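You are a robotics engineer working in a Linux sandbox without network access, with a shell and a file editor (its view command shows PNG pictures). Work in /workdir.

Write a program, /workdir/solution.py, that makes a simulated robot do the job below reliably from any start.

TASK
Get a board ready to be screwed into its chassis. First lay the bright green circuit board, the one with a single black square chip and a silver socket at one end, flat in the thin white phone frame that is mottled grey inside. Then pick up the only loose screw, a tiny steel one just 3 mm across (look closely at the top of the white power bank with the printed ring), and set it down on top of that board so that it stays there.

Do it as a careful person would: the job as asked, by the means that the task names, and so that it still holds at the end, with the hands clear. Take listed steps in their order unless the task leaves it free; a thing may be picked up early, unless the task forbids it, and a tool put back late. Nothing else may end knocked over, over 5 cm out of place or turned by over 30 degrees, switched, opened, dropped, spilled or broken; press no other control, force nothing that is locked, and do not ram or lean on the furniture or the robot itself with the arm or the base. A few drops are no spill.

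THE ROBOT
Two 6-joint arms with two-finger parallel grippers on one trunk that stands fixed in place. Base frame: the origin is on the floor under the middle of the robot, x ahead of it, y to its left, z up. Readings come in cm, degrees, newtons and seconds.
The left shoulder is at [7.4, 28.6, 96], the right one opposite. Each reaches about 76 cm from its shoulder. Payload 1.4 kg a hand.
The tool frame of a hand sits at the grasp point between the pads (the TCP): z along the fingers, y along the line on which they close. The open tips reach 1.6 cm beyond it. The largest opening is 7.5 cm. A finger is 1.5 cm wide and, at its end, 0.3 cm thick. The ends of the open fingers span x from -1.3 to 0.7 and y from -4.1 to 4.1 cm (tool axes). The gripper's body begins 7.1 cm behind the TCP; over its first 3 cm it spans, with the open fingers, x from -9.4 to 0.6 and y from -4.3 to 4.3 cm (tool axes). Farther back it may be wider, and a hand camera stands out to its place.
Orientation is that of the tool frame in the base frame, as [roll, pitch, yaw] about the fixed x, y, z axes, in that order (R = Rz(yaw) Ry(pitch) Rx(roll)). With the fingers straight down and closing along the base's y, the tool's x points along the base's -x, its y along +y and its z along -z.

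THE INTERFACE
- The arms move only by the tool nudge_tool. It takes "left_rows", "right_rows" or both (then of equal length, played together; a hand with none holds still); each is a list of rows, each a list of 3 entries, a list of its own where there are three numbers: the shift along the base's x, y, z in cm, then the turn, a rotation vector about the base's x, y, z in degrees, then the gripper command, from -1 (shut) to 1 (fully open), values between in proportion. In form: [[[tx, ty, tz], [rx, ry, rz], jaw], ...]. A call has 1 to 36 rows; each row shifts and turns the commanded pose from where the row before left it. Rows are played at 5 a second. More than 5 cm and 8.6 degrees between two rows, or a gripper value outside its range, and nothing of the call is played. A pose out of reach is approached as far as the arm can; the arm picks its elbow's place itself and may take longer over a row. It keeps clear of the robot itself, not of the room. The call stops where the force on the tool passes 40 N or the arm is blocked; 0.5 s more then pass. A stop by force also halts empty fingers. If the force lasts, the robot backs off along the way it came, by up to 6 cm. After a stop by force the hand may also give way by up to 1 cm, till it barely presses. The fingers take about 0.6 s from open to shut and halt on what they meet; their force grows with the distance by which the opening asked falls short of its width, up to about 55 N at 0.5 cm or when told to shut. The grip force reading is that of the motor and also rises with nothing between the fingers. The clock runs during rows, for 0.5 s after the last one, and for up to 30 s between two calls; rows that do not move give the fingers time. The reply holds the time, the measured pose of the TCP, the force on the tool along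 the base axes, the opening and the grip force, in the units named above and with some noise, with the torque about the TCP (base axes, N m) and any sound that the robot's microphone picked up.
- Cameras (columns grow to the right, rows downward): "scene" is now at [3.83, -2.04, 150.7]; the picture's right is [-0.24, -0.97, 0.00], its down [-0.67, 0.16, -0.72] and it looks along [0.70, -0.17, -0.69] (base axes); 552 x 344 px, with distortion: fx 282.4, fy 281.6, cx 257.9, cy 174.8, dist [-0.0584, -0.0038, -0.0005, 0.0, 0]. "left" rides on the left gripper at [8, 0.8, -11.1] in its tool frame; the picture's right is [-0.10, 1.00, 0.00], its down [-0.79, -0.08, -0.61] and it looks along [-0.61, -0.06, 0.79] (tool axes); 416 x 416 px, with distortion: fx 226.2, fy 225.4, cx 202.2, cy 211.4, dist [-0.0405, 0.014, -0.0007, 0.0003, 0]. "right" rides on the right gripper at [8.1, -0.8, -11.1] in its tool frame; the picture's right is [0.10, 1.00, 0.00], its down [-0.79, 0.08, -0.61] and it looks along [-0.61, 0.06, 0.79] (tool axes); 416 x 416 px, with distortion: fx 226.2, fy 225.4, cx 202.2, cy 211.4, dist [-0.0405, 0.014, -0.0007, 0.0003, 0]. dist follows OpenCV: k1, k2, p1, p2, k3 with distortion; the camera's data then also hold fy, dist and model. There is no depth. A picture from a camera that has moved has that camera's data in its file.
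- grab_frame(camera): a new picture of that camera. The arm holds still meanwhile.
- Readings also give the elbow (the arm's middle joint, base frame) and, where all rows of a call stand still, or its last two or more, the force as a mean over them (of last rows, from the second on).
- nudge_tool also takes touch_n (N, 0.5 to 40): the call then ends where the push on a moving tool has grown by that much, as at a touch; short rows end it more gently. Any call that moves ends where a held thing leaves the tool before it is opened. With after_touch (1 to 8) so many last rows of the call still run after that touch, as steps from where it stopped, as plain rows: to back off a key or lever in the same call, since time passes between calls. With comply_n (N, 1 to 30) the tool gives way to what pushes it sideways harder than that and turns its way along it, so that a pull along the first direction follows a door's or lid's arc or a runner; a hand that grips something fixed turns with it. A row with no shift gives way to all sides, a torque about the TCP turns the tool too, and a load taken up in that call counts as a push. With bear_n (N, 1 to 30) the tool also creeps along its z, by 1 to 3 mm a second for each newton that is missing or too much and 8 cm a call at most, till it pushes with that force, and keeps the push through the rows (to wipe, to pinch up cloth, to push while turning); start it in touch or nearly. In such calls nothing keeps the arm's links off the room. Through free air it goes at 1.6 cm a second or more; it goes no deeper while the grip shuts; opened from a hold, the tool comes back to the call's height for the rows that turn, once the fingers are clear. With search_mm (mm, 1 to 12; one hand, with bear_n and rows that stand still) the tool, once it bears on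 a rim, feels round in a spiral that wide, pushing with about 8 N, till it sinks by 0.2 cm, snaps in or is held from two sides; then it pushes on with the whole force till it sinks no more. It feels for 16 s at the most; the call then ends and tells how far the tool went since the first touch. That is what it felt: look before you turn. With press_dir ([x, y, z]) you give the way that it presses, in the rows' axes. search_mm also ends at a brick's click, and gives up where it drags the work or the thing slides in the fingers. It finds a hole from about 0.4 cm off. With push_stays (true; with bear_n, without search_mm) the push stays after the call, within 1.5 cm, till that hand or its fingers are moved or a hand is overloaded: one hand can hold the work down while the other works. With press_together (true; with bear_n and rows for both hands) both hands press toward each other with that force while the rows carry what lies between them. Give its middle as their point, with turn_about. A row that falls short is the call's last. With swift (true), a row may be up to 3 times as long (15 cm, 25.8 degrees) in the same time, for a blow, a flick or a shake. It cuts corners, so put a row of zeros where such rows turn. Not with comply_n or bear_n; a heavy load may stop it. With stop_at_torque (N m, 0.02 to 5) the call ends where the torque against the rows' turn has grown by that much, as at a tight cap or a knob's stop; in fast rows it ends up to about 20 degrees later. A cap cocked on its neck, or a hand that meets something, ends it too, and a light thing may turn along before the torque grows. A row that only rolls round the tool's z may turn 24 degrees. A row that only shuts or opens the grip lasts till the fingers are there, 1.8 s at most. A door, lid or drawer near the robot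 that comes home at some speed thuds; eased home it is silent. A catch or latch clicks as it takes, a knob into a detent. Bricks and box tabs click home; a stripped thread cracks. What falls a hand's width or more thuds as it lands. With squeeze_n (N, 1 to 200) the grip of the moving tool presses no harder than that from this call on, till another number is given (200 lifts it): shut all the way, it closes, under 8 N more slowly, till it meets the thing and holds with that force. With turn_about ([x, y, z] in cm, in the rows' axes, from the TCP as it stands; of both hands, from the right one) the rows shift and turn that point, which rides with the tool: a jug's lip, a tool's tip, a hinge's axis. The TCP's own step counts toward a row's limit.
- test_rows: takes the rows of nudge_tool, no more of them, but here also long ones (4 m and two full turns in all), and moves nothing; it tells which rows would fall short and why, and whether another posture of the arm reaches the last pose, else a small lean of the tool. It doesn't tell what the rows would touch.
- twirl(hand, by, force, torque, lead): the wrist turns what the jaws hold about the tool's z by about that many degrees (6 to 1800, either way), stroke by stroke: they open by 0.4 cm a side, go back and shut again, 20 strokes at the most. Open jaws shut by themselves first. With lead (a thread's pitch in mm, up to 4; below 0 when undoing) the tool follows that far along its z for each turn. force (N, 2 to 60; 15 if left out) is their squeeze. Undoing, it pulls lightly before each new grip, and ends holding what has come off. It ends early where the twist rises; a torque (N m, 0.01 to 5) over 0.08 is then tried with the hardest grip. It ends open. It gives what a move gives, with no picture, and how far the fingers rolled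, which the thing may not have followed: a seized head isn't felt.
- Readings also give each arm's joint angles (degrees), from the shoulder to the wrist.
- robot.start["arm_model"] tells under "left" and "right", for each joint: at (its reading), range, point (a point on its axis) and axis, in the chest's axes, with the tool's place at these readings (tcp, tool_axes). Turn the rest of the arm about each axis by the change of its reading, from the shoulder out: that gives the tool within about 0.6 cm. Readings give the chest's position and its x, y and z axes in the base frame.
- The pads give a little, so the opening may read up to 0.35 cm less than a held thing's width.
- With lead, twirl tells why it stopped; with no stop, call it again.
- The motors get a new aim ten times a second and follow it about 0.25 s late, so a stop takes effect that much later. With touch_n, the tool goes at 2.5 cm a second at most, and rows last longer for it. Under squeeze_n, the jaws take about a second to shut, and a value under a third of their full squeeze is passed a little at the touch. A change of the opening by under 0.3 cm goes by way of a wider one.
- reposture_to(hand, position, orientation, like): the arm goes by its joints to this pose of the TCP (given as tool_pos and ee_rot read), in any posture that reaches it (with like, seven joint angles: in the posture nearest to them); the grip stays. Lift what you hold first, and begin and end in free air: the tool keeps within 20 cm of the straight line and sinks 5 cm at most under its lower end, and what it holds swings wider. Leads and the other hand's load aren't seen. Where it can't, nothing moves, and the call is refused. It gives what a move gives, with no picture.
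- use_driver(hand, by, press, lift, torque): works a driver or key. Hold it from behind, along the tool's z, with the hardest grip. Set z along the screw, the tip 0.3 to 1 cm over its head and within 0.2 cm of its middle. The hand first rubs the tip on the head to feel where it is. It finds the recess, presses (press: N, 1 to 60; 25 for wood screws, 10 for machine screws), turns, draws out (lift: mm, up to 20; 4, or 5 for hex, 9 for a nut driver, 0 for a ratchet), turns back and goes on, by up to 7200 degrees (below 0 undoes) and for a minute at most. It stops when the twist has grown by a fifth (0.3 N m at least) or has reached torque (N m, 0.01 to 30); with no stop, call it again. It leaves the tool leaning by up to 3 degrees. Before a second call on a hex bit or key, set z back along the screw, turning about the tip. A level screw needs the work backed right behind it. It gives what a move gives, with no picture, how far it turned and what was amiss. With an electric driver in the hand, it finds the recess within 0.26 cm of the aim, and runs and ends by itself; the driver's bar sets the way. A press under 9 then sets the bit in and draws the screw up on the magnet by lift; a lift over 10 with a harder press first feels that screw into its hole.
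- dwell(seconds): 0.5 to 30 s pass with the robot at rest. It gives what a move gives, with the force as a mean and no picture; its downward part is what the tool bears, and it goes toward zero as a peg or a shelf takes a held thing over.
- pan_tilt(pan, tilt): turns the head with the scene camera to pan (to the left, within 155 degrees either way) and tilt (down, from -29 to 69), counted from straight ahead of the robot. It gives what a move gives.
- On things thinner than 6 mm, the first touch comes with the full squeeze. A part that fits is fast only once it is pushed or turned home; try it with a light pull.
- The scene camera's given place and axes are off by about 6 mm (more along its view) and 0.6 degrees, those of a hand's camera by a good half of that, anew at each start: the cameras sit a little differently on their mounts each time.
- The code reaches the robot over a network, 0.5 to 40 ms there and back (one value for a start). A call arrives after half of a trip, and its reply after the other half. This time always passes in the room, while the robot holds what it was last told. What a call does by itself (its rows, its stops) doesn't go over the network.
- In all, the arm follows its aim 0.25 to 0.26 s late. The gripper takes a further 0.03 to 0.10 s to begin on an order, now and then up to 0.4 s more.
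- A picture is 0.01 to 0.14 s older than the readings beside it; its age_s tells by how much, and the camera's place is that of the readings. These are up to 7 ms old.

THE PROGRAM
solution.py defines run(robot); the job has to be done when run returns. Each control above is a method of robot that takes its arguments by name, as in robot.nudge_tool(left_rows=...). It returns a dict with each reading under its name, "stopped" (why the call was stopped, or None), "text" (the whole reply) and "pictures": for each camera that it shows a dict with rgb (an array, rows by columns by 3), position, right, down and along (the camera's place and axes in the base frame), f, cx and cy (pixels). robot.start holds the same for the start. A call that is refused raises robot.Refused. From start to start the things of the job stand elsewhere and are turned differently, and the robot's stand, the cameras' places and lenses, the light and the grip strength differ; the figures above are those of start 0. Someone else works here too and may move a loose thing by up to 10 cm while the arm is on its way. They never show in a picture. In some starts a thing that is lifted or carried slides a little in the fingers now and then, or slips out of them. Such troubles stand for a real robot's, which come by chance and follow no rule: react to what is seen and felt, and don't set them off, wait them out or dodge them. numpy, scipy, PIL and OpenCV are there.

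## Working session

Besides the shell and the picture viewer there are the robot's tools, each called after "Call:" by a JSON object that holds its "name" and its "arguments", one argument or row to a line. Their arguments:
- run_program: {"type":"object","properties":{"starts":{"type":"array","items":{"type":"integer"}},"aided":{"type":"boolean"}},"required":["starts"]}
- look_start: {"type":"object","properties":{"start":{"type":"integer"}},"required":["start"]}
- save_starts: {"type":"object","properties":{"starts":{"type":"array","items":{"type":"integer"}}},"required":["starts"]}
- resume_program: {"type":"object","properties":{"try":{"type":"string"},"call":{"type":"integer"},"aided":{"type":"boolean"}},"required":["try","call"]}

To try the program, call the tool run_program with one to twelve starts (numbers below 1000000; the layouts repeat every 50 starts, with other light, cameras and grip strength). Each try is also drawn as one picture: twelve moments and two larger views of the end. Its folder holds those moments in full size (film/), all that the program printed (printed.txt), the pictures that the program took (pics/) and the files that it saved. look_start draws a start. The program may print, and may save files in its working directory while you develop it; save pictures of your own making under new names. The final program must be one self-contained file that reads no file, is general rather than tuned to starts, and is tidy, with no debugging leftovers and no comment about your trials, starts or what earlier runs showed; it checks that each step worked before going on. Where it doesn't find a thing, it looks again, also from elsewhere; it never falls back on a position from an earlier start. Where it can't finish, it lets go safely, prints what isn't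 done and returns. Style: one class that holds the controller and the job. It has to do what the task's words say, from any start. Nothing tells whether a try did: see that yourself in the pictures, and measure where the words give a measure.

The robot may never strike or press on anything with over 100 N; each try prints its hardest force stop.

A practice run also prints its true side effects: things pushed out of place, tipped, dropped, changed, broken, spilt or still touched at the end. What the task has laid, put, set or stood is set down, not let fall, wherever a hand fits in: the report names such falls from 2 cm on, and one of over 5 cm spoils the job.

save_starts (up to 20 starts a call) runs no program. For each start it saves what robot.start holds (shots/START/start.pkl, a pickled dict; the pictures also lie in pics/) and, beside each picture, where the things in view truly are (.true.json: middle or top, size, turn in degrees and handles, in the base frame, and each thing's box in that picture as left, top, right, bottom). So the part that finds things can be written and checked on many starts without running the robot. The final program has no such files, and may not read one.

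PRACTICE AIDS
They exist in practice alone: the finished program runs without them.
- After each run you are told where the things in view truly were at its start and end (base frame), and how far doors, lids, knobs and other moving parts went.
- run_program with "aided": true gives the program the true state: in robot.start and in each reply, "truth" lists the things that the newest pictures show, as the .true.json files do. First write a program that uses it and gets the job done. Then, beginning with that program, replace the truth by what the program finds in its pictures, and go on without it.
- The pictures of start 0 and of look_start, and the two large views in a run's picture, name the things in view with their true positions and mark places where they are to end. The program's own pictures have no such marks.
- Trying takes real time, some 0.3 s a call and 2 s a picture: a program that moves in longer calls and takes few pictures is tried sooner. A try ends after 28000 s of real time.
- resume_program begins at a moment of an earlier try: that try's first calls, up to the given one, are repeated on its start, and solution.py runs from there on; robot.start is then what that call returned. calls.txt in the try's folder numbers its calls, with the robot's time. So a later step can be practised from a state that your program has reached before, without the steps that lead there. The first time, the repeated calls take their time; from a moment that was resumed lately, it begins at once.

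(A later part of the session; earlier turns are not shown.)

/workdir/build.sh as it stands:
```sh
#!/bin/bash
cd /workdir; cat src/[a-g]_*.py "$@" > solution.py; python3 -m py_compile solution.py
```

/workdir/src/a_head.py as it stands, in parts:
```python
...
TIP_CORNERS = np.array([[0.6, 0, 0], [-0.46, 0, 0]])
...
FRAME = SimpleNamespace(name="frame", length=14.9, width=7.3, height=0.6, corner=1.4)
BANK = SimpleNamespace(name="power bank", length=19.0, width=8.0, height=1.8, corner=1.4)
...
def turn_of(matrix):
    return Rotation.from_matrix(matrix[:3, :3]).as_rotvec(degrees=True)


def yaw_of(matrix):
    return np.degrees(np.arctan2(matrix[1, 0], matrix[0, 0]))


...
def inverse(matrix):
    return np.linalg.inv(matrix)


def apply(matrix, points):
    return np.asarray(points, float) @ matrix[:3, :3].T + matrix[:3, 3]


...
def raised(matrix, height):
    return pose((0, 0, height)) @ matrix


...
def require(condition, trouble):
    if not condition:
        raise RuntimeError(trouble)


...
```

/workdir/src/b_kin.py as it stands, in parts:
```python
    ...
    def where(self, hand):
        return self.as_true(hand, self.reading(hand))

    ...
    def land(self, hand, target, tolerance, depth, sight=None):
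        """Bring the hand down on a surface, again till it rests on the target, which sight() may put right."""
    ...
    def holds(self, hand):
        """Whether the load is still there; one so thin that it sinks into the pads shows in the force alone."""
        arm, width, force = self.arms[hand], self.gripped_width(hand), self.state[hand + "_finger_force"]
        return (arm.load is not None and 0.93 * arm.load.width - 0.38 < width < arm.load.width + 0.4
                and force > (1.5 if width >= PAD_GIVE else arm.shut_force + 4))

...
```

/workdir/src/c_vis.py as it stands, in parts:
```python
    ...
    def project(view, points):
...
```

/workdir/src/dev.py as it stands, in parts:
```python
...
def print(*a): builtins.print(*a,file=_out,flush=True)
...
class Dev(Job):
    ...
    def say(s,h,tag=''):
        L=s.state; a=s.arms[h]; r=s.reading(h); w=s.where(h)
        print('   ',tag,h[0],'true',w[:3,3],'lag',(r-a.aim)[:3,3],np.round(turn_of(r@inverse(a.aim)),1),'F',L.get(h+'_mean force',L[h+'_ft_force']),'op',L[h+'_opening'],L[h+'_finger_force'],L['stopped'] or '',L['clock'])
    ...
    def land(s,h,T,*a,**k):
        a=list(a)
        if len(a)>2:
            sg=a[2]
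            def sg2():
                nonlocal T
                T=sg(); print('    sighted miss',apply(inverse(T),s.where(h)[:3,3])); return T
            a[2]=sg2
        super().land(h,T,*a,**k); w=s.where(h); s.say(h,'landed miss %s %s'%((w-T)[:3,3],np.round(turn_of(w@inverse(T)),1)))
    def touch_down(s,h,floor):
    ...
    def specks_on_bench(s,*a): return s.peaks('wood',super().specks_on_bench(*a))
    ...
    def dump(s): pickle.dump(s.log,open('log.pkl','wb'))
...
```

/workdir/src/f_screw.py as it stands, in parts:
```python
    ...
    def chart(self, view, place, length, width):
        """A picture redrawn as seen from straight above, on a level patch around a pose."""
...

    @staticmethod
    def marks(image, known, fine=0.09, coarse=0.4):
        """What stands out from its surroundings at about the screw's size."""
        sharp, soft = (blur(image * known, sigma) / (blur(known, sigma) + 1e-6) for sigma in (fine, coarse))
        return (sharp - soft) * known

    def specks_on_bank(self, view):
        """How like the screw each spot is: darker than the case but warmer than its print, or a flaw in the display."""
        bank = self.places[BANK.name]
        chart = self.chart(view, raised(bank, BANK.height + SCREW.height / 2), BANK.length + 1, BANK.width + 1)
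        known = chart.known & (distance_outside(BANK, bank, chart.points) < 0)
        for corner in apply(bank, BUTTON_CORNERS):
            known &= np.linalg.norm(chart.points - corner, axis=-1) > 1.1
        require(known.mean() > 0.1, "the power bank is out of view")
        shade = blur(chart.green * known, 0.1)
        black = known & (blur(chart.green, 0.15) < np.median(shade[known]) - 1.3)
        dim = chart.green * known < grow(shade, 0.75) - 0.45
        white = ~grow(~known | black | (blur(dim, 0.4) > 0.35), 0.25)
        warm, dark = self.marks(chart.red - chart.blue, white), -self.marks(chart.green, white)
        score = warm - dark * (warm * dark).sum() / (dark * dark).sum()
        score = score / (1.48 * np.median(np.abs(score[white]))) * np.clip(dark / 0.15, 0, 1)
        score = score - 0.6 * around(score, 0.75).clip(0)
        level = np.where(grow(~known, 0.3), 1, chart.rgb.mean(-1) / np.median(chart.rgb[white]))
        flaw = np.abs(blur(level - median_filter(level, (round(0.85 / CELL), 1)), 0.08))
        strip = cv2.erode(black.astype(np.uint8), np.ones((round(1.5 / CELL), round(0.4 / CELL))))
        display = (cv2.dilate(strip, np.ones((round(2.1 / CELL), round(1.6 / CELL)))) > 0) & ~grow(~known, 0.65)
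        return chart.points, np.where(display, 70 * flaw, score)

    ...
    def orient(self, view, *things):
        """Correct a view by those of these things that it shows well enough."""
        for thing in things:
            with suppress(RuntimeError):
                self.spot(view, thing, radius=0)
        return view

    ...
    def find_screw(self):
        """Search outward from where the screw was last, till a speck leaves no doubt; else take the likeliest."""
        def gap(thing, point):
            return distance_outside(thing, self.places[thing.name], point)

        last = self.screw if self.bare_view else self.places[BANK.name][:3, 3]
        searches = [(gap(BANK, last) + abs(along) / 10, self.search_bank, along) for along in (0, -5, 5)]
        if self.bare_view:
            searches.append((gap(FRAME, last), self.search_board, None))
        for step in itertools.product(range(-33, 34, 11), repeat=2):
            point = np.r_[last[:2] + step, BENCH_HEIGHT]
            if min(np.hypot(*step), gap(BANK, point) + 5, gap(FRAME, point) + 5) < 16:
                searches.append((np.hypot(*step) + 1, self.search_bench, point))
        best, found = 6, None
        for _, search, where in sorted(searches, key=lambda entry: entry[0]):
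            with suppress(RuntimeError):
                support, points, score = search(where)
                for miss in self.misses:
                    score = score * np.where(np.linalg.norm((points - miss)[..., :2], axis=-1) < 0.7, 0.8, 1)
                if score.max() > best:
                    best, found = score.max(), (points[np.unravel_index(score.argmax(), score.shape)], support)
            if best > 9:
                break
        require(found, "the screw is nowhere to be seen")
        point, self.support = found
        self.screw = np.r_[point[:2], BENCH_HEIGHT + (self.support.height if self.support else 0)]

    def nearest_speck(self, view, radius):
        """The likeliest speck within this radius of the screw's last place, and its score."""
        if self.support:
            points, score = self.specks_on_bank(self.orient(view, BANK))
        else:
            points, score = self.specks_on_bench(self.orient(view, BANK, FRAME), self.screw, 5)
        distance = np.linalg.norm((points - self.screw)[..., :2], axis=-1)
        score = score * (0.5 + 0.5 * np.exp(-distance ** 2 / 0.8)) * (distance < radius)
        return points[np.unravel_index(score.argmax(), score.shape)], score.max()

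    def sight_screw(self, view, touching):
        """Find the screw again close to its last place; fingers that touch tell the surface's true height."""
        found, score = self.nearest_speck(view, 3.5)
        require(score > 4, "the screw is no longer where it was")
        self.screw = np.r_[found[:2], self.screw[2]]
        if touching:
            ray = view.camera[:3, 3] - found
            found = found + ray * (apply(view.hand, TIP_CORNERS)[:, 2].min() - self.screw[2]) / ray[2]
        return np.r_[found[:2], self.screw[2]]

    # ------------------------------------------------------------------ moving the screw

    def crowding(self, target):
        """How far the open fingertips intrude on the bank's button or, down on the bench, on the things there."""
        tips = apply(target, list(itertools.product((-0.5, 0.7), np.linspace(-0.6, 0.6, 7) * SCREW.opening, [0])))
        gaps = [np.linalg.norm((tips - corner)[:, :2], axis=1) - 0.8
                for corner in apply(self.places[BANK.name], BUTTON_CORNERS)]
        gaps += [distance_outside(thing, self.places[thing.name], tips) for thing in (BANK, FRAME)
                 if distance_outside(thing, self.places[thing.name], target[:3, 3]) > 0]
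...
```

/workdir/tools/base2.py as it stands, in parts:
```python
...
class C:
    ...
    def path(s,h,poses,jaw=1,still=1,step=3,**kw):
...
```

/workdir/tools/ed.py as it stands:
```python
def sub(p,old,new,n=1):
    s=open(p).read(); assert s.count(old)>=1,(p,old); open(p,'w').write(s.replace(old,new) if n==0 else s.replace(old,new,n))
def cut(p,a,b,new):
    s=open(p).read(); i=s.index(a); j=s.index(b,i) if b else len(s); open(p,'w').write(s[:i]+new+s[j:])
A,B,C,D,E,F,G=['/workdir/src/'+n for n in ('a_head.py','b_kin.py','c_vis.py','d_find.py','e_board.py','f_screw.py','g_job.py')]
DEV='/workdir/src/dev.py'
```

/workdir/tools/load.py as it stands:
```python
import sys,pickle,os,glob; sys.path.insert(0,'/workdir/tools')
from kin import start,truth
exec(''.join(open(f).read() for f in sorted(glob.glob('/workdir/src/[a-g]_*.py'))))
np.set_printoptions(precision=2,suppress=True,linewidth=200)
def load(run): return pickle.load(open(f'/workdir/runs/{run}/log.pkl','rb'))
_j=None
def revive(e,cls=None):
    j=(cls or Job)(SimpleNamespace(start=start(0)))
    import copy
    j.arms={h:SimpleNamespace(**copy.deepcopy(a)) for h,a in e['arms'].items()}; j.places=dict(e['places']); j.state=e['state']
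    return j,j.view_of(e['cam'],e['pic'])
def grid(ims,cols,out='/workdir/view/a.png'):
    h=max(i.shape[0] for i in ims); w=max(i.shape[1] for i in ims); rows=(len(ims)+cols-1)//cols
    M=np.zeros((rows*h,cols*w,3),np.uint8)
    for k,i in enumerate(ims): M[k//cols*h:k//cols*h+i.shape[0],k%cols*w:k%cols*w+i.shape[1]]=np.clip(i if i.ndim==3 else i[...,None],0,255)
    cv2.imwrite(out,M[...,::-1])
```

```bash
cd /workdir && python3 - <<'EOF'
exec(open('tools/ed.py').read())
sub(DEV,"super().land(h,T,*a,**k); w=s.where(h); s.say(h,'landed miss %s %s'%((w-T)[:3,3],np.round(turn_of(w@inverse(T)),1)))","r=super().land(h,T,*a,**k); w=s.where(h); s.say(h,'landed miss %s %s'%((w-T)[:3,3],np.round(turn_of(w@inverse(T)),1))); return r")
EOF
sed -n 1,75p runs/039_start28/out.txt | cut -c1-220
```

```text
    jaw 0.0 l true [32.56  7.86 92.28] lag [0.01 0.01 0.  ] [-0.   0.   0.1] F [0.34, -0.07, 0.18] op 0.0 42.4  1.6
    jaw 7.5 l true [32.56  7.86 92.28] lag [0.01 0.01 0.  ] [0. 0. 0.] F [-0.1, 0.16, -0.14] op 7.5 0.2  3.3
    jaw 0.0 r true [ 39.53 -30.68  92.13] lag [0.   0.04 0.01] [ 0.  0. -0.] F [-0.32, 0.01, -0.04] op 0.0 42.0  5.1
    jaw 7.5 r true [ 39.53 -30.69  92.13] lag [0.   0.03 0.01] [ 0.  0. -0.] F [0.38, -0.06, 0.06] op 7.47 0.0  6.7
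  look#0 scene t=14 board[43.9, -26.6, 76.3]/20.0/0
survey {'power bank': (array([47.75, 10.3 , 76.  ]), 90), 'frame': (array([ 60.3 , -11.45,  76.  ]), 22), 'board': (array([ 43.3, -26. ,  76. ]), 20)}
EMPTY [(0.0, 42.4), (0.0, 42.0)]
  look#1 left t=19 board[43.9, -26.6, 76.3]/20.0/0
    spot power bank [48.32  9.14 76.  ] 86.2 err [ 1.73 -1.14  0.   -0.23] q [26.5 35.2 81.7 46.9 97.5 25. ]
  look#2 left t=22 board[43.9, -26.6, 76.3]/20.0/0 screw[47.9, 11.9, 77.9]/-90.0/0
    spot power bank [47.9   9.75 76.  ] 86.7 err [ 0.83  1.84  0.   -0.54] q [ 26.2  40.6  86.5  21.5 102.3  23.3]
    specks bank 24.5@[48.1 11.6] 3.6@[51.2  9.8] 3.0@[50.5 14.6]
FOUND [48.06 11.59 77.8 ] power bank
  look#3 left t=24 board[43.9, -26.6, 76.3]/20.0/0
    spot power bank [48.6   9.19 76.  ] 86.5 err [ 1.85 -1.58  0.   -0.34] q [26.1 38.9 75.9 50.1 90.4  0.5]
    jaw 3.0 l true [47.14  9.95 85.67] lag [-0.33 -0.01 -0.46] [0.5 0.7 0. ] F [-0.8, 0.06, -1.47] op 3.02 0.1  25.9
  look#4 left t=28 board[43.9, -26.6, 76.3]/20.0/0
    spot power bank [48.37  9.46 76.  ] 86.5 err [ 1.63 -0.79  0.   -0.17] q [23.2 42.6 78.8 38.9 87.7  0.1]
    specks bank 13.5@[46.1  2.8] 7.6@[48.7  0.6] 5.9@[44.6  2.3]
CYCLE 0 bank was 0 TROUBLE the screw is no longer where it was
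  look#5 left t=30 board[43.9, -26.6, 76.3]/20.0/0
    spot power bank [48.36  9.11 76.  ] 86.2 err [ 1.78 -1.05  0.   -0.29] q [26.2 38.2 78.  47.7 95.  22.1]
  look#6 left t=33 board[43.9, -26.6, 76.3]/20.0/0 screw[46.1, 3.4, 77.9]/27.0/116
    spot power bank [48.16  9.52 76.  ] 87.4 err [ 0.1   0.15  0.   -0.35] q [ 26.   40.7  86.5  20.9 100.3  20.2]
    specks bank 16.8@[45.9  3.1] 5.1@[48.7  0.7] 3.0@[50.6 14.5]
FOUND [45.86  3.12 77.8 ] power bank
    jaw 3.0 l true [53.87  8.59 81.74] lag [ 0.21 -0.19  0.67] [-0.4 -0.2 -0. ] F [-1.58, 0.7, 1.36] op 3.02 0.0  33.8
  look#7 left t=37 board[43.9, -26.6, 76.3]/20.0/0 screw[46.1, 3.4, 77.9]/27.0/116
  look#8 left t=39 board[43.9, -26.6, 76.3]/20.0/0
    spot power bank [48.67  9.28 76.  ] 86.5 err [ 2.01 -1.87  0.   -0.28] q [26.2 42.4 69.6 54.7 90.4  0.1]
    jaw 3.0 l true [47.64  9.61 85.66] lag [-0.09 -0.13 -0.33] [ 0.8  0.6 -0.1] F [4.72, -2.5, 0.05] op 3.02 0.0  40.4
  look#9 left t=42 board[43.9, -26.6, 76.3]/20.0/0
    spot power bank [48.76  8.47 76.  ] 86.3 err [2.28 1.84 0.   0.13] q [33.  45.9 72.9 41.4 87.6  0.2]
    specks bank 7.4@[46.5  1.9] 3.9@[48.8  6.5] 3.4@[45.5  6.8]
  look#10 left t=44 board[43.9, -26.6, 76.3]/20.0/0
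    spot power bank [48.83  8.41 76.  ] 86.5 err [ 2.08  2.13  0.   -0.02] q [34.5 46.  76.1 35.7 89.3  0.9]
    specks bank 14.8@[46.4  2. ] 3.2@[46.   6.5] 3.2@[51.5 13.8]
    poised l true [47.07  1.47 79.42] lag [ 0.08 -0.08  0.25] [-0.1 -0.2  0.1] F [-0.1, 0.4, 0.9] op 3.02 0.2  54.0
    trace z-floor/aim-floor 1.62/0.80 1.32/0.45 1.30/0.10 1.27/-0.25 1.35/0.75
    down l true [46.8   1.56 78.52] lag [ 0.14 -0.16  0.6 ] [-0.4 -0.6 -0. ] F [-1.8, 2.4, 1.3] op 3.02 0.1  59.0
  look#11 left t=60 board[43.9, -26.6, 76.3]/20.0/0
    spot power bank [48.83  8.32 76.  ] 86.4 err [ 2.26  2.12  0.   -0.02] q [34.7 48.5 77.  34.7 89.7  0.8]
    specks bank 8.9@[47.9  1.8] 8.6@[46.6  1.8] 3.4@[47.6  6.5]
    sighted miss [-0.85 -0.12 -0.38]
    poised l true [46.36  2.04 78.72] lag [-0.16  0.07 -0.44] [0.5 0.5 0. ] F [0.2, -0.1, -0.4] op 3.02 0.1  64.8
    trace z-floor/aim-floor 1.33/0.80 1.28/0.45 1.27/0.10 1.28/-0.25 1.31/0.77
    down l true [46.2   1.99 78.47] lag [ 0.1  -0.16  0.54] [-0.3 -0.4 -0.2] F [-6.1, 3.2, 0.6] op 3.02 0.0  69.8
  look#12 left t=71 board[43.9, -26.6, 76.3]/20.0/0
    spot power bank [48.89  8.35 76.  ] 86.5 err [2.34 2.04 0.   0.04] q [34.7 47.7 78.3 34.9 89.6  0.8]
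    specks bank 5.5@[46.8  1.7] 3.6@[50.5  6.4] 3.0@[50.2 10.8]
    sighted miss [-0.13 -0.18 -0.63]
    poised l true [46.56  2.1  78.91] lag [-0.17  0.02 -0.25] [0.4 0.3 0.1] F [-1.7, 1.1, -1.5] op 3.02 0.0  79.1
    trace z-floor/aim-floor 1.43/0.80 1.36/0.45 1.31/0.10 1.28/-0.25 1.38/0.77
    down l true [46.47  1.98 78.55] lag [ 0.14 -0.22  0.61] [-0.2 -0.5 -0.1] F [0.3, 0.2, 1.1] op 3.02 0.0  84.0
  look#13 left t=85 board[43.9, -26.6, 76.3]/20.0/0
    spot power bank [48.83  8.31 76.  ] 86.4 err [2.29 1.96 0.   0.02] q [34.4 47.6 78.7 34.2 89.5  0.6]
    specks bank 4.5@[48.8  6.4] 4.0@[47.6  2.3] 2.8@[51.4 13.8]
CYCLE 1 bank was 116 l0.72,-0.12 l-0.05,-0.18 TROUBLE the screw is no longer where it was
  look#14 left t=88 board[43.9, -26.6, 76.3]/20.0/0
    spot power bank [48.52  9.29 76.  ] 86.7 err [ 1.63 -0.87  0.   -0.37] q [28.1 37.9 79.6 43.8 96.1 23.4]
  look#15 left t=91 board[43.9, -26.6, 76.3]/20.0/0 screw[46.1, 3.4, 77.9]/27.0/116
    spot power bank [48.2   9.61 76.  ] 87.7 err [-0.04  0.37  0.   -0.4 ] q [ 26.2  40.7  86.1  21.  100.4  20.1]
    specks bank 16.5@[45.9  3.2] 4.2@[48.7  0.8] 3.9@[45.   7.8]
FOUND [45.94  3.2  77.8 ] power bank
    jaw 3.0 l true [53.97  8.45 81.91] lag [ 0.15 -0.51  0.8 ] [-0.6 -0.4 -0.2] F [-0.89, -0.07, 1.5] op 3.02 0.1  92.3
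  look#16 left t=95 board[43.9, -26.6, 76.3]/20.0/0 screw[46.1, 3.4, 77.9]/27.0/116
  look#17 left t=98 board[43.9, -26.6, 76.3]/20.0/0
    spot power bank [48.67  9.28 76.  ] 86.6 err [ 1.95 -1.75  0.   -0.31] q [26.4 41.7 71.1 53.7 90.5  0.3]
    jaw 3.0 l true [47.43  9.55 85.55] lag [-0.33 -0.27 -0.47] [ 0.5  0.6 -0.2] F [5.18, -2.66, 0.09] op 3.02 0.1  99.0
  look#18 left t=101 board[43.9, -26.6, 76.3]/20.0/0
    spot power bank [48.72  8.44 76.  ] 86.2 err [ 2.09  1.92  0.   -0.04] q [32.5 42.2 81.  33.  87.6  0.1]
    specks bank 9.9@[46.3  1.9] 3.5@[51.4 13.8] 3.4@[50.8 11.9]
  look#19 left t=103 board[43.9, -26.6, 76.3]/20.0/0
    spot power bank [48.84  8.46 76.  ] 86.4 err [ 1.97  2.17  0.   -0.15] q [34.3 42.2 83.9 27.8 89.2  0.6]
    specks bank 14.9@[46.5  2. ] 4.3@[51.4 13.9] 3.8@[47.6 11. ]
```

```bash
cd /workdir && cat > /tmp/q.py <<'EOF'
import sys; sys.path.insert(0,'/workdir/tools')
from load import *
L=load('039_start28'); ims=[]
for i in (6,10,11,12,13):
    j,v=revive(L[i]); j.support=None; j.orient(v,BANK); b=j.places[BANK.name]
    c=j.chart(v,raised(b,BANK.height+.15),BANK.length+1,BANK.width+1); P,S=j.specks_on_bank(v)
    ims+= [cv2.resize(c.rgb[:,:160]*(.5+.5*c.known[:,:160,None]),None,fx=2,fy=2),cv2.resize(S[:,:160].clip(0)*20,None,fx=2,fy=2)]
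grid(ims[::2]+ims[1::2],5)
EOF
python3 /tmp/q.py
```

```text
(no output)
```

View /workdir/view/a.png

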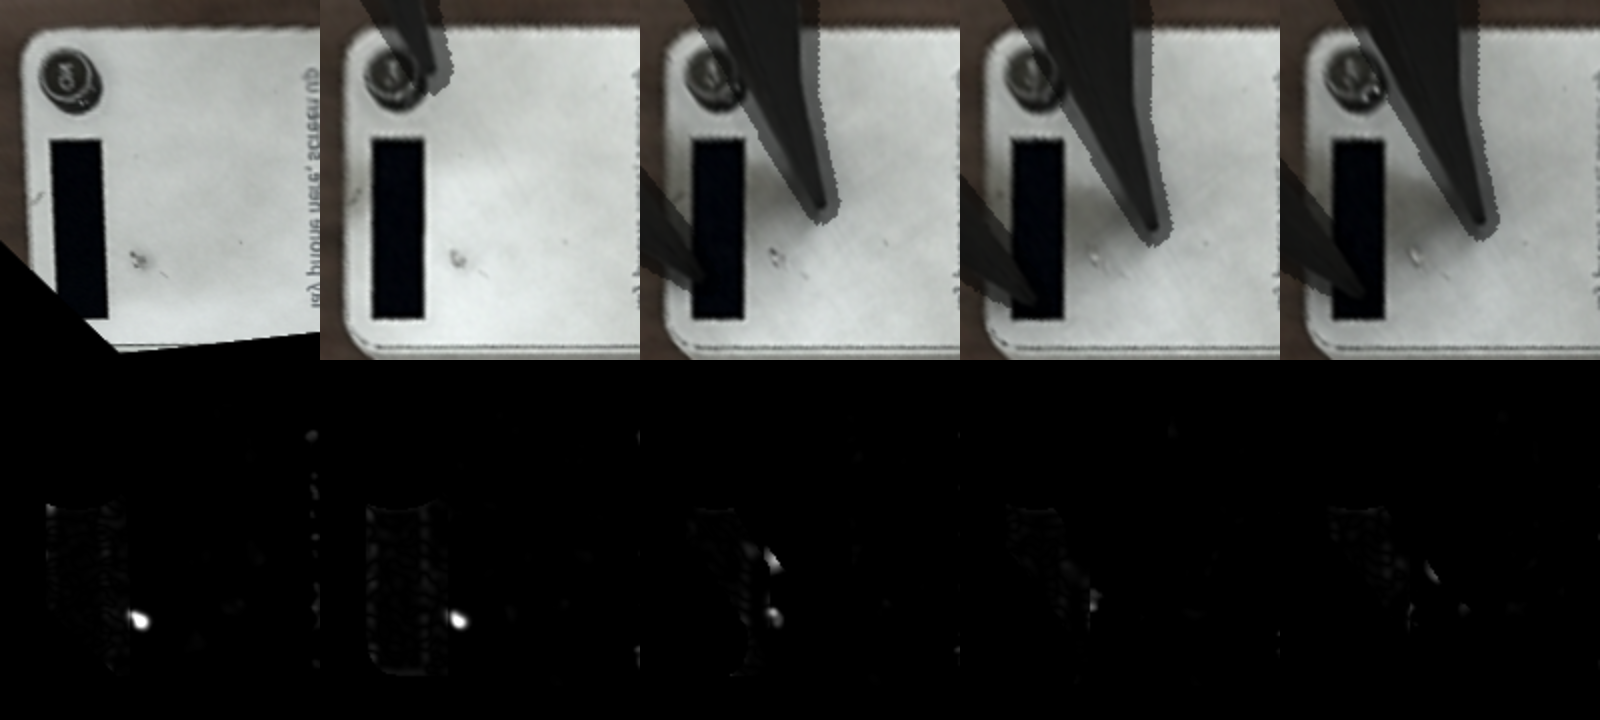

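```bash
cd /workdir && cat > /tmp/q.py <<'EOF'
import sys,re; sys.path.insert(0,'/workdir/tools')
from load import *
R=[]; keep=[]
for d in sorted(glob.glob('/workdir/runs/03[0-39]_*')):
    r=d.split('/')[-1]
    try: L=load(r)
    except Exception: continue
    o=open(d+'/out.txt').read().splitlines(); last=None; seq=[]
    for l in o:
        m=re.match(r'  look#(\d+)',l)
        if m: last=int(m[1])
        if 'sighted miss' in l and L[last]['support']=='power bank' and abs(L[last]['state'][L[last]['cam']+'_opening']-3)<.3: seq.append(last)
    for i in seq:
        e=L[i]; j,v=revive(e); j.support=BANK; j.screw=e['screw'].copy(); j.orient(v,BANK); prior=j.screw.copy()
        P,S=j.specks_on_bank(v); D=np.linalg.norm((P-prior)[...,:2],axis=-1); k=np.unravel_index((S*(D<1.2)).argmax(),S.shape)
        f=v.hand[:2,1]; f=f/np.linalg.norm(f); dd=(P[k]-prior)[:2]
        R.append((i-1 not in seq,S[k],dd@[f[1],-f[0]],dd@f,(S*(D>.6)*(D<2)).max())); keep.append((r,i))
R=np.array(R); pickle.dump(keep,open('/tmp/touch.pkl','wb'))
for first in (1,0):
    m=(R[:,0]==first)&(R[:,1]>7); print(first,m.sum(),'mean',R[m,2:4].mean(0),'sd',R[m,2:4].std(0))
print('scores',np.sort(R[:,1]).round(0))
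for k,r in zip(keep,R):
    if r[1]<8 or r[4]>.6*r[1] or abs(r[2:4]).max()>.3: print(k,r)
EOF
python3 /tmp/q.py
```

```text
1 73 mean [ 0.06 -0.05] sd [0.21 0.11]
0 93 mean [0.03 0.01] sd [0.17 0.06]
scores [ 4.  5.  6.  6.  6.  6.  6.  6.  6.  6.  6.  7.  7.  7.  7.  7.  7.  7.  7.  7.  8.  8.  8.  8.  8.  8.  8.  8.  8.  8.  8.  8.  8.  8.  8.  8.  8.  8.  8.  8.  8.  8.  8.  9.  9.  9.  9.  9.  9.
  9.  9.  9.  9.  9.  9.  9.  9.  9.  9.  9.  9.  9.  9.  9.  9. 10. 10. 10. 10. 10. 10. 10. 10. 10. 10. 10. 10. 10. 10. 10. 10. 10. 11. 11. 11. 11. 11. 11. 11. 11. 11. 11. 12. 12. 12. 12. 12. 12.
 12. 12. 12. 12. 13. 13. 13. 13. 13. 13. 13. 14. 14. 14. 14. 14. 14. 14. 14. 14. 14. 14. 15. 15. 15. 15. 15. 16. 16. 16. 16. 16. 16. 16. 16. 16. 16. 16. 16. 16. 16. 16. 17. 17. 17. 18. 18. 18. 18.
 18. 18. 18. 18. 18. 19. 19. 19. 19. 19. 19. 19. 19. 20. 20. 20. 20. 21. 21. 22. 22. 22. 22. 23. 23. 23. 24. 24. 24. 24. 25. 26. 27.]
('030_start1', 57) [ 1.    5.69  0.17 -0.07  2.92]
('030_start1', 63) [ 1.    7.2   1.19 -0.04  7.2 ]
('030_start20', 13) [ 1.    6.27  0.02 -0.05  7.63]
('030_start20', 18) [ 1.    4.34  0.16 -0.    1.7 ]
('030_start20', 19) [ 0.    8.6  -0.38  0.04  1.58]
('030_start20', 30) [ 1.    6.28 -0.16  0.    5.04]
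('030_start20', 32) [ 0.    5.89 -0.4  -0.07  2.58]
('030_start20', 38) [1.   6.1  0.1  0.03 4.16]
('030_start20', 39) [ 0.    7.11  0.27 -0.03  2.54]
('030_start20', 67) [ 1.    6.95 -0.11  0.03  0.95]
('030_start20', 74) [ 1.   10.   -0.34 -0.06  1.14]
('030_start20', 75) [ 0.    8.86  0.31 -0.12  4.84]
('030_start20', 77) [0.   7.24 0.2  0.   1.24]
('030_start20', 78) [ 0.    7.93 -0.05  0.    1.53]
('030_start20', 89) [1.   7.79 0.   0.   2.87]
('030_start22', 21) [ 1.    7.12  0.34 -0.01  4.4 ]
('030_start22', 38) [ 1.    8.78 -0.51 -0.09  5.27]
('030_start22', 39) [ 0.    4.98  0.   -0.    1.47]
('030_start31', 5) [ 1.   10.71  0.33  0.08  3.75]
('030_start31', 6) [ 0.    8.94  0.07 -0.01  9.1 ]
('030_start31', 10) [ 0.    9.19 -0.32 -0.01  3.02]
('030_start31', 13) [ 1.   10.71  0.32  0.01  7.51]
('030_start31', 17) [1.   7.63 0.16 0.2  6.7 ]
('030_start31', 18) [ 0.    5.97 -0.33 -0.07  3.05]
('030_start31', 19) [0.   7.71 0.44 0.1  2.04]
('030_start31', 23) [ 1.    9.51 -0.29 -0.04  6.06]
('030_start31', 24) [ 0.   12.47  0.4   0.06  8.27]
('030_start31', 27) [ 1.    6.58 -0.18 -0.02  5.34]
('030_start31', 31) [ 1.    7.78 -0.33 -0.07  4.22]
('030_start31', 32) [0.   8.74 0.33 0.07 1.78]
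('030_start31', 35) [ 1.    7.5  -0.47 -0.05  5.09]
('030_start31', 36) [ 0.    6.55  0.39 -0.01  2.12]
('030_start31', 39) [ 1.   10.56  0.07 -0.01 10.2 ]
('030_start31', 44) [ 1.   10.6   0.07 -0.01 15.82]
('030_start31', 49) [ 0.    7.7  -0.29 -0.04  7.89]
('030_start31', 50) [ 0.    8.85 -0.31  0.07  2.85]
('030_start31', 54) [ 1.    7.59 -0.11 -0.02  6.13]
('030_start31', 55) [0.   7.69 0.44 0.08 5.08]
('030_start31', 56) [ 0.    7.89 -0.4  -0.05  5.02]
('030_start31', 57) [ 0.    7.81  0.32 -0.01  1.29]
('030_start31', 58) [0.   8.03 0.5  0.   4.36]
('030_start31', 65) [ 1.   14.56  0.33  0.07 12.17]
('030_start31', 71) [ 1.   10.09 -0.04 -0.03  7.74]
('030_start31', 75) [1.   7.63 0.25 0.25 5.98]
('030_start35', 14) [ 1.    7.51 -0.13  0.05  2.07]
('031_start0', 14) [ 0.    7.9  -0.11  0.01  5.42]
('031_start11', 15) [ 0.    7.07 -0.22  0.03  4.68]
('031_start11', 16) [ 0.   14.43  0.46  0.05  7.6 ]
('031_start4', 15) [ 0.   13.6   0.32  0.16  4.08]
('033_start10', 13) [ 1.    7.85  0.03 -0.09  3.59]
('033_start12', 30) [ 1.    9.22  0.19 -0.07 10.57]
('039_start24', 6) [ 0.    8.79  0.   -0.    6.63]
('039_start24', 7) [ 0.    8.41  0.06 -0.03  5.65]
('039_start24', 10) [ 0.    6.12 -0.06  0.03  3.01]
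('039_start28', 11) [1.   8.56 0.22 0.02 8.95]
('039_start28', 12) [0.   5.53 0.15 0.03 0.99]
('039_start28', 20) [1.   7.92 0.1  0.12 1.19]
('039_start28', 28) [ 1.    6.34  0.22  0.01 10.06]
```

```bash
cd /workdir && cat > /tmp/q.py <<'EOF'
import sys,re; sys.path.insert(0,'/workdir/tools')
from load import *
keep=pickle.load(open('/tmp/touch.pkl','rb')); ims=[]; cnt={}
for r,i in keep:
    cnt[r]=cnt.get(r,0)+1
    if cnt[r]>(5 if r=='030_start31' else 1): continue
    e=load(r)[i]; j,v=revive(e); j.support=BANK; j.screw=e['screw'].copy(); j.orient(v,BANK); prior=j.screw.copy()
    P,S=j.specks_on_bank(v); D=np.linalg.norm((P-prior)[...,:2],axis=-1); k=np.unravel_index((S*(D<1.2)).argmax(),S.shape)
    px=j.project(v,P[k]); Z=8; n=14; M=np.float32([[Z,0,Z*(n-px[0])],[0,Z,Z*(n-px[1])]])
    im=cv2.warpAffine(v.rgb,M,(2*n*Z,2*n*Z),flags=cv2.INTER_CUBIC); im=np.ascontiguousarray((im-np.median(im))*2.2+150).clip(0,255).astype(np.uint8)
    cv2.line(im,(0,n*Z),(30,n*Z),(255,0,0)); cv2.line(im,(n*Z,0),(n*Z,30),(255,0,0)); cv2.putText(im,'%s %.0f'%(r.replace('_start','/'),S[k]),(2,215),0,.5,(0,0,255)); ims.append(im)
print(len(ims)); grid(ims[:35],7)
EOF
python3 /tmp/q.py
```

```text
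37
```

View /workdir/view/a.png

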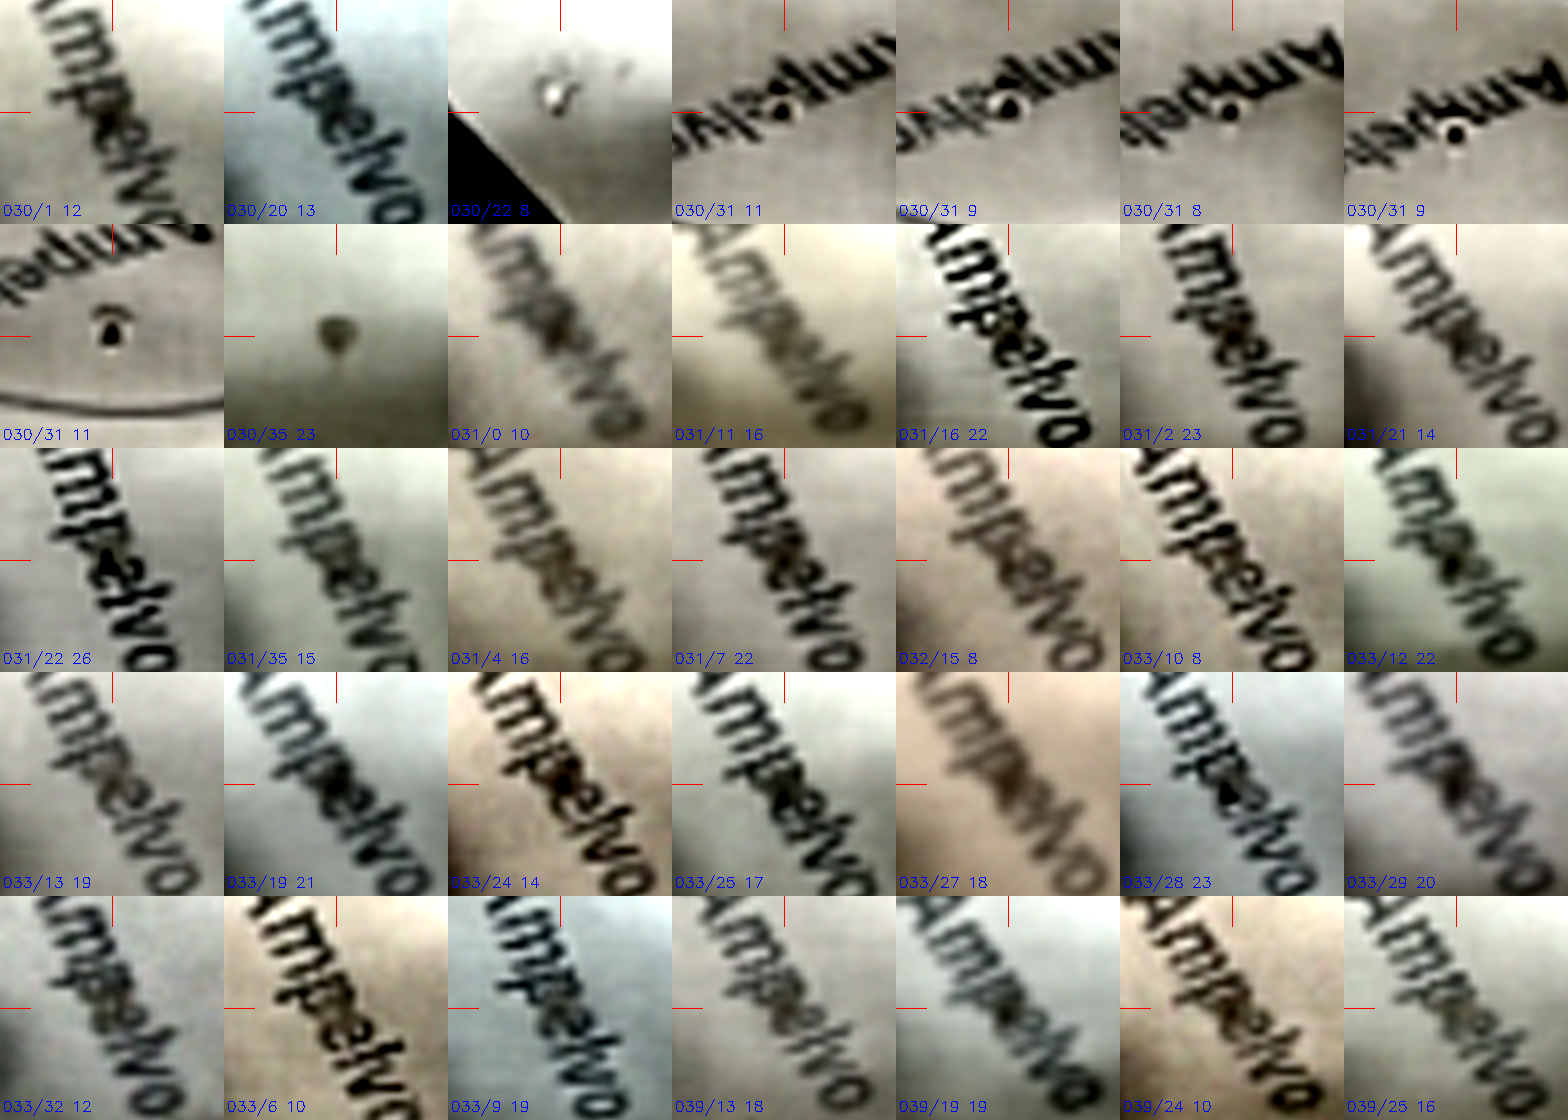

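```bash
cd /workdir && cat > /tmp/q.py <<'EOF'
import sys,re; sys.path.insert(0,'/workdir/tools')
from load import *
keep=pickle.load(open('/tmp/touch.pkl','rb')); R=[]; cache={}
for r,i in keep:
    if r not in cache: cache={r:load(r)}
    L=cache[r]
    if any(0<=x['state'][x['cam']+'_opening']<.5 for x in L[:i] if x['cam']!='scene') or r.startswith('030_start31'): continue
    row=[]
    for ii in (i,i-1):
        e=L[ii]; j,v=revive(e); j.support=BANK; j.screw=e['screw'].copy(); j.orient(v,BANK); b=j.places[BANK.name]
        nom=apply(b,(1.9*np.sign(yaw_of(b)),0,1.95)); P,S=j.specks_on_bank(v); D=np.linalg.norm((P-nom)[...,:2],axis=-1); k=np.unravel_index((S*(D<1.2)).argmax(),S.shape)
        f=v.hand[:2,1]; f=f/np.linalg.norm(f); ax=np.array([[f[1],-f[0]],f]); est=[P[k]]
        for th in (.5,.3):
            w=(S-th*S[k]).clip(0)*(np.linalg.norm(P-P[k],axis=-1)<.5); est.append((P*w[...,None]).sum((0,1))/w.sum())
        row+=[S[k],*np.ravel([ax@(x-nom)[:2] for x in est]),apply(v.hand,TIP_CORNERS)[:,2].min()-77.8]
    if row[0]>7 and abs(row[1])<.8: R.append(row); print(r,i,np.round(row,2))
R=np.array(R); print(len(R),'\nmean',R.mean(0),'\nsd',R.std(0))
EOF
python3 /tmp/q.py | tail -42 | cut -c1-170
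```

```text
033_start10 22 [ 9.36 -0.01 -0.11 -0.01 -0.1  -0.01 -0.1   0.28 13.33  0.02 -0.05 -0.01 -0.04 -0.01 -0.05  0.29]
033_start12 21 [22.   -0.13 -0.09 -0.14 -0.1  -0.15 -0.1   0.09 24.54 -0.14 -0.04 -0.17 -0.02 -0.17 -0.03  3.73]
033_start12 22 [18.53 -0.12 -0.14 -0.15 -0.12 -0.15 -0.12  0.12 22.   -0.13 -0.09 -0.14 -0.1  -0.15 -0.1   0.09]
033_start13 13 [18.87 -0.01 -0.27 -0.02 -0.24 -0.03 -0.24  0.33 12.81 -0.14 -0.05 -0.15 -0.08 -0.16 -0.08  3.86]
033_start13 14 [16.39 -0.08 -0.24 -0.07 -0.25 -0.07 -0.24  0.32 18.87 -0.01 -0.27 -0.02 -0.24 -0.03 -0.24  0.33]
033_start13 15 [15.71 -0.08 -0.24 -0.07 -0.25 -0.08 -0.25  0.31 16.39 -0.08 -0.24 -0.07 -0.25 -0.07 -0.24  0.32]
033_start19 14 [21.49 -0.06 -0.24 -0.06 -0.25 -0.06 -0.25  0.34 21.35 -0.12 -0.11 -0.14 -0.1  -0.14 -0.11  3.66]
033_start19 15 [17.68 -0.06 -0.24 -0.06 -0.25 -0.06 -0.25  0.34 21.49 -0.06 -0.24 -0.06 -0.25 -0.06 -0.25  0.34]
033_start24 14 [13.52 -0.05 -0.29 -0.06 -0.28 -0.06 -0.28  0.32  9.68 -0.12 -0.1  -0.14 -0.1  -0.14 -0.1   3.49]
033_start24 15 [ 8.58 -0.05 -0.29 -0.05 -0.28 -0.05 -0.28  0.31 13.52 -0.05 -0.29 -0.06 -0.28 -0.06 -0.28  0.32]
033_start25 22 [16.81 -0.12 -0.26 -0.1  -0.25 -0.1  -0.24  0.33 17.46 -0.12 -0.1  -0.13 -0.09 -0.13 -0.09  3.47]
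033_start25 23 [17.59 -0.07 -0.24 -0.07 -0.25 -0.08 -0.25  0.32 16.81 -0.12 -0.26 -0.1  -0.25 -0.1  -0.24  0.33]
033_start27 14 [17.86 -0.05 -0.29 -0.08 -0.27 -0.08 -0.27  0.33 20.05 -0.12 -0.1  -0.14 -0.1  -0.14 -0.09  3.43]
033_start27 15 [21.86 -0.13 -0.21 -0.11 -0.22 -0.12 -0.22  0.31 17.86 -0.05 -0.29 -0.08 -0.27 -0.08 -0.27  0.33]
033_start27 16 [16.39 -0.11 -0.26 -0.11 -0.23 -0.11 -0.23  0.3  21.86 -0.13 -0.21 -0.11 -0.22 -0.12 -0.22  0.31]
033_start28 13 [23.1  -0.07 -0.24 -0.09 -0.25 -0.09 -0.25  0.34 17.96 -0.17 -0.12 -0.15 -0.09 -0.15 -0.09  3.6 ]
033_start28 14 [21.31 -0.03 -0.22 -0.06 -0.23 -0.07 -0.23  0.35 23.1  -0.07 -0.24 -0.09 -0.25 -0.09 -0.25  0.34]
033_start29 13 [19.72 -0.07 -0.24 -0.1  -0.23 -0.1  -0.23  0.29 20.37 -0.17 -0.12 -0.15 -0.1  -0.15 -0.09  3.27]
033_start29 14 [ 9.46 -0.07 -0.24 -0.07 -0.21 -0.05 -0.21  0.27 19.72 -0.07 -0.24 -0.1  -0.23 -0.1  -0.23  0.29]
033_start32 14 [12.15  0.06 -0.04  0.02 -0.03  0.02 -0.03  0.12 14.63 -0.15 -0.03 -0.14 -0.04 -0.14 -0.03  3.65]
033_start32 15 [17.57 -0.    0.    0.02 -0.01  0.01 -0.01  0.11 12.15  0.06 -0.04  0.02 -0.03  0.02 -0.03  0.12]
033_start6 13 [10.23 -0.13 -0.25 -0.09 -0.24 -0.09 -0.24  0.31  9.26 -0.19 -0.06 -0.17 -0.08 -0.17 -0.09  3.48]
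033_start6 14 [16.15 -0.09 -0.23 -0.06 -0.23 -0.07 -0.23  0.3  10.23 -0.13 -0.25 -0.09 -0.24 -0.09 -0.24  0.31]
033_start9 23 [19.35 -0.12 -0.18 -0.11 -0.17 -0.12 -0.17  0.29 23.38 -0.13 -0.08 -0.14 -0.08 -0.14 -0.08  3.71]
033_start9 24 [19.36  0.01 -0.05 -0.01 -0.04 -0.02 -0.04  0.17 19.35 -0.12 -0.18 -0.11 -0.17 -0.12 -0.17  0.29]
039_start13 5 [17.8  -0.08 -0.24 -0.1  -0.22 -0.11 -0.22  0.27 23.16 -0.12 -0.1  -0.14 -0.09 -0.15 -0.09  3.45]
039_start13 6 [12.51  0.03 -0.25  0.   -0.22 -0.01 -0.21  0.26 17.8  -0.08 -0.24 -0.1  -0.22 -0.11 -0.22  0.27]
039_start19 5 [18.84 -0.13 -0.22 -0.11 -0.21 -0.11 -0.21  0.25 22.42 -0.18 -0.08 -0.16 -0.09 -0.16 -0.08  3.6 ]
039_start19 6 [17.92 -0.08 -0.2  -0.1  -0.2  -0.11 -0.2   0.23 18.84 -0.13 -0.22 -0.11 -0.21 -0.11 -0.21  0.25]
039_start24 5 [10.16 -0.13 -0.21 -0.11 -0.21 -0.12 -0.21  0.33 14.48 -0.14 -0.06 -0.16 -0.06 -0.15 -0.06  3.73]
039_start24 6 [ 8.79 -0.13 -0.21 -0.1  -0.21 -0.09 -0.2   0.23 10.16 -0.13 -0.21 -0.11 -0.21 -0.12 -0.21  0.33]
039_start24 7 [ 8.41 -0.07 -0.24 -0.06 -0.22 -0.06 -0.21  0.3   8.79 -0.13 -0.21 -0.1  -0.21 -0.09 -0.2   0.23]
039_start24 8 [10.   -0.09 -0.19 -0.08 -0.18 -0.08 -0.18  0.21  8.41 -0.07 -0.24 -0.06 -0.22 -0.06 -0.21  0.3 ]
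039_start24 9 [ 9.64  0.04 -0.25 -0.03 -0.21 -0.03 -0.21  0.21 10.   -0.09 -0.19 -0.08 -0.18 -0.08 -0.18  0.21]
039_start25 5 [16.29 -0.14 -0.21 -0.11 -0.2  -0.11 -0.2   0.25 17.43 -0.19 -0.07 -0.16 -0.07 -0.15 -0.06  3.84]
039_start25 6 [15.07  0.02 -0.21 -0.02 -0.2  -0.02 -0.2   0.24 16.29 -0.14 -0.21 -0.11 -0.2  -0.11 -0.2   0.25]
039_start5 5 [18.75 -0.11 -0.14 -0.13 -0.14 -0.14 -0.14  0.25 24.44 -0.13 -0.09 -0.13 -0.08 -0.13 -0.08  3.69]
039_start5 6 [13.85 -0.11 -0.14 -0.14 -0.16 -0.14 -0.16  0.25 18.75 -0.11 -0.14 -0.13 -0.14 -0.14 -0.14  0.25]
039_start5 7 [11.1  -0.11 -0.14 -0.15 -0.15 -0.15 -0.15  0.22 13.85 -0.11 -0.14 -0.14 -0.16 -0.14 -0.16  0.25]
75 
mean [15.3  -0.07 -0.19 -0.07 -0.18 -0.08 -0.18  0.26 15.96 -0.11 -0.14 -0.11 -0.14 -0.11 -0.14  1.61] 
sd [4.6  0.07 0.09 0.06 0.09 0.05 0.09 0.08 4.91 0.07 0.09 0.05 0.09 0.05 0.09 1.62]
```

```bash
cd /workdir && cat > /tmp/e2.py <<'EOF'
exec(open('tools/ed.py').read())
cut(F,'    def nearest_speck(self','    # ------------------------------------------------------------------ moving the screw','''    def sight_screw(self, view, touching):
        """Find the screw again close to its last place.

        Fingers that touch the surface tell its true height; where their shadow hides the screw, its last place holds.
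        """
        if self.support:
            points, score = self.specks_on_bank(self.orient(view, BANK))
        else:
            points, score = self.specks_on_bench(self.orient(view, BANK, FRAME), self.screw, 5)
        distance = np.linalg.norm((points - self.screw)[..., :2], axis=-1)
        score = score * (0.5 + 0.5 * np.exp(-distance ** 2 / 0.8)) * (distance < (1.5 if touching else 3.5))
        require(touching or score.max() > 4, "the screw is no longer where it was")
        if score.max() > (6 if touching else 4):
            self.screw = np.r_[self.middle_of_peak(points, score)[:2], self.screw[2]]
        ray = (view.camera[:3, 3] - self.screw) * [1, 1, 0] / (view.camera[2, 3] - self.screw[2])
        return self.screw + touching * ray * (apply(view.hand, TIP_CORNERS)[:, 2].min() - self.screw[2])

''')
sub(F,'''    def specks_on_bank(self, view):''','''    @staticmethod
    def middle_of_peak(points, score):
        near = np.linalg.norm(points - points[np.unravel_index(score.argmax(), score.shape)], axis=-1) < 0.5
        return np.average(points[near], axis=0, weights=(score[near] - 0.4 * score.max()).clip(0))

    def specks_on_bank(self, view):''')
sub(F,"best, found = score.max(), (points[np.unravel_index(score.argmax(), score.shape)], support)","best, found = score.max(), (self.middle_of_peak(points, score), support)")
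EOF
python3 /tmp/e2.py; ./build.sh src/dev.py /tmp/t13.py; grep -h "sighted miss" runs/039_start24/out.txt
```

```text
    sighted miss [-0.45  0.32 -0.21]
    sighted miss [-0.23  0.04 -0.18]
    sighted miss [-0.33  0.01 -0.24]
    sighted miss [ 0.23  0.03 -0.3 ]
    sighted miss [ 0.08 -0.01 -0.25]
    sighted miss [ 0.04 -0.13 -0.22]
```

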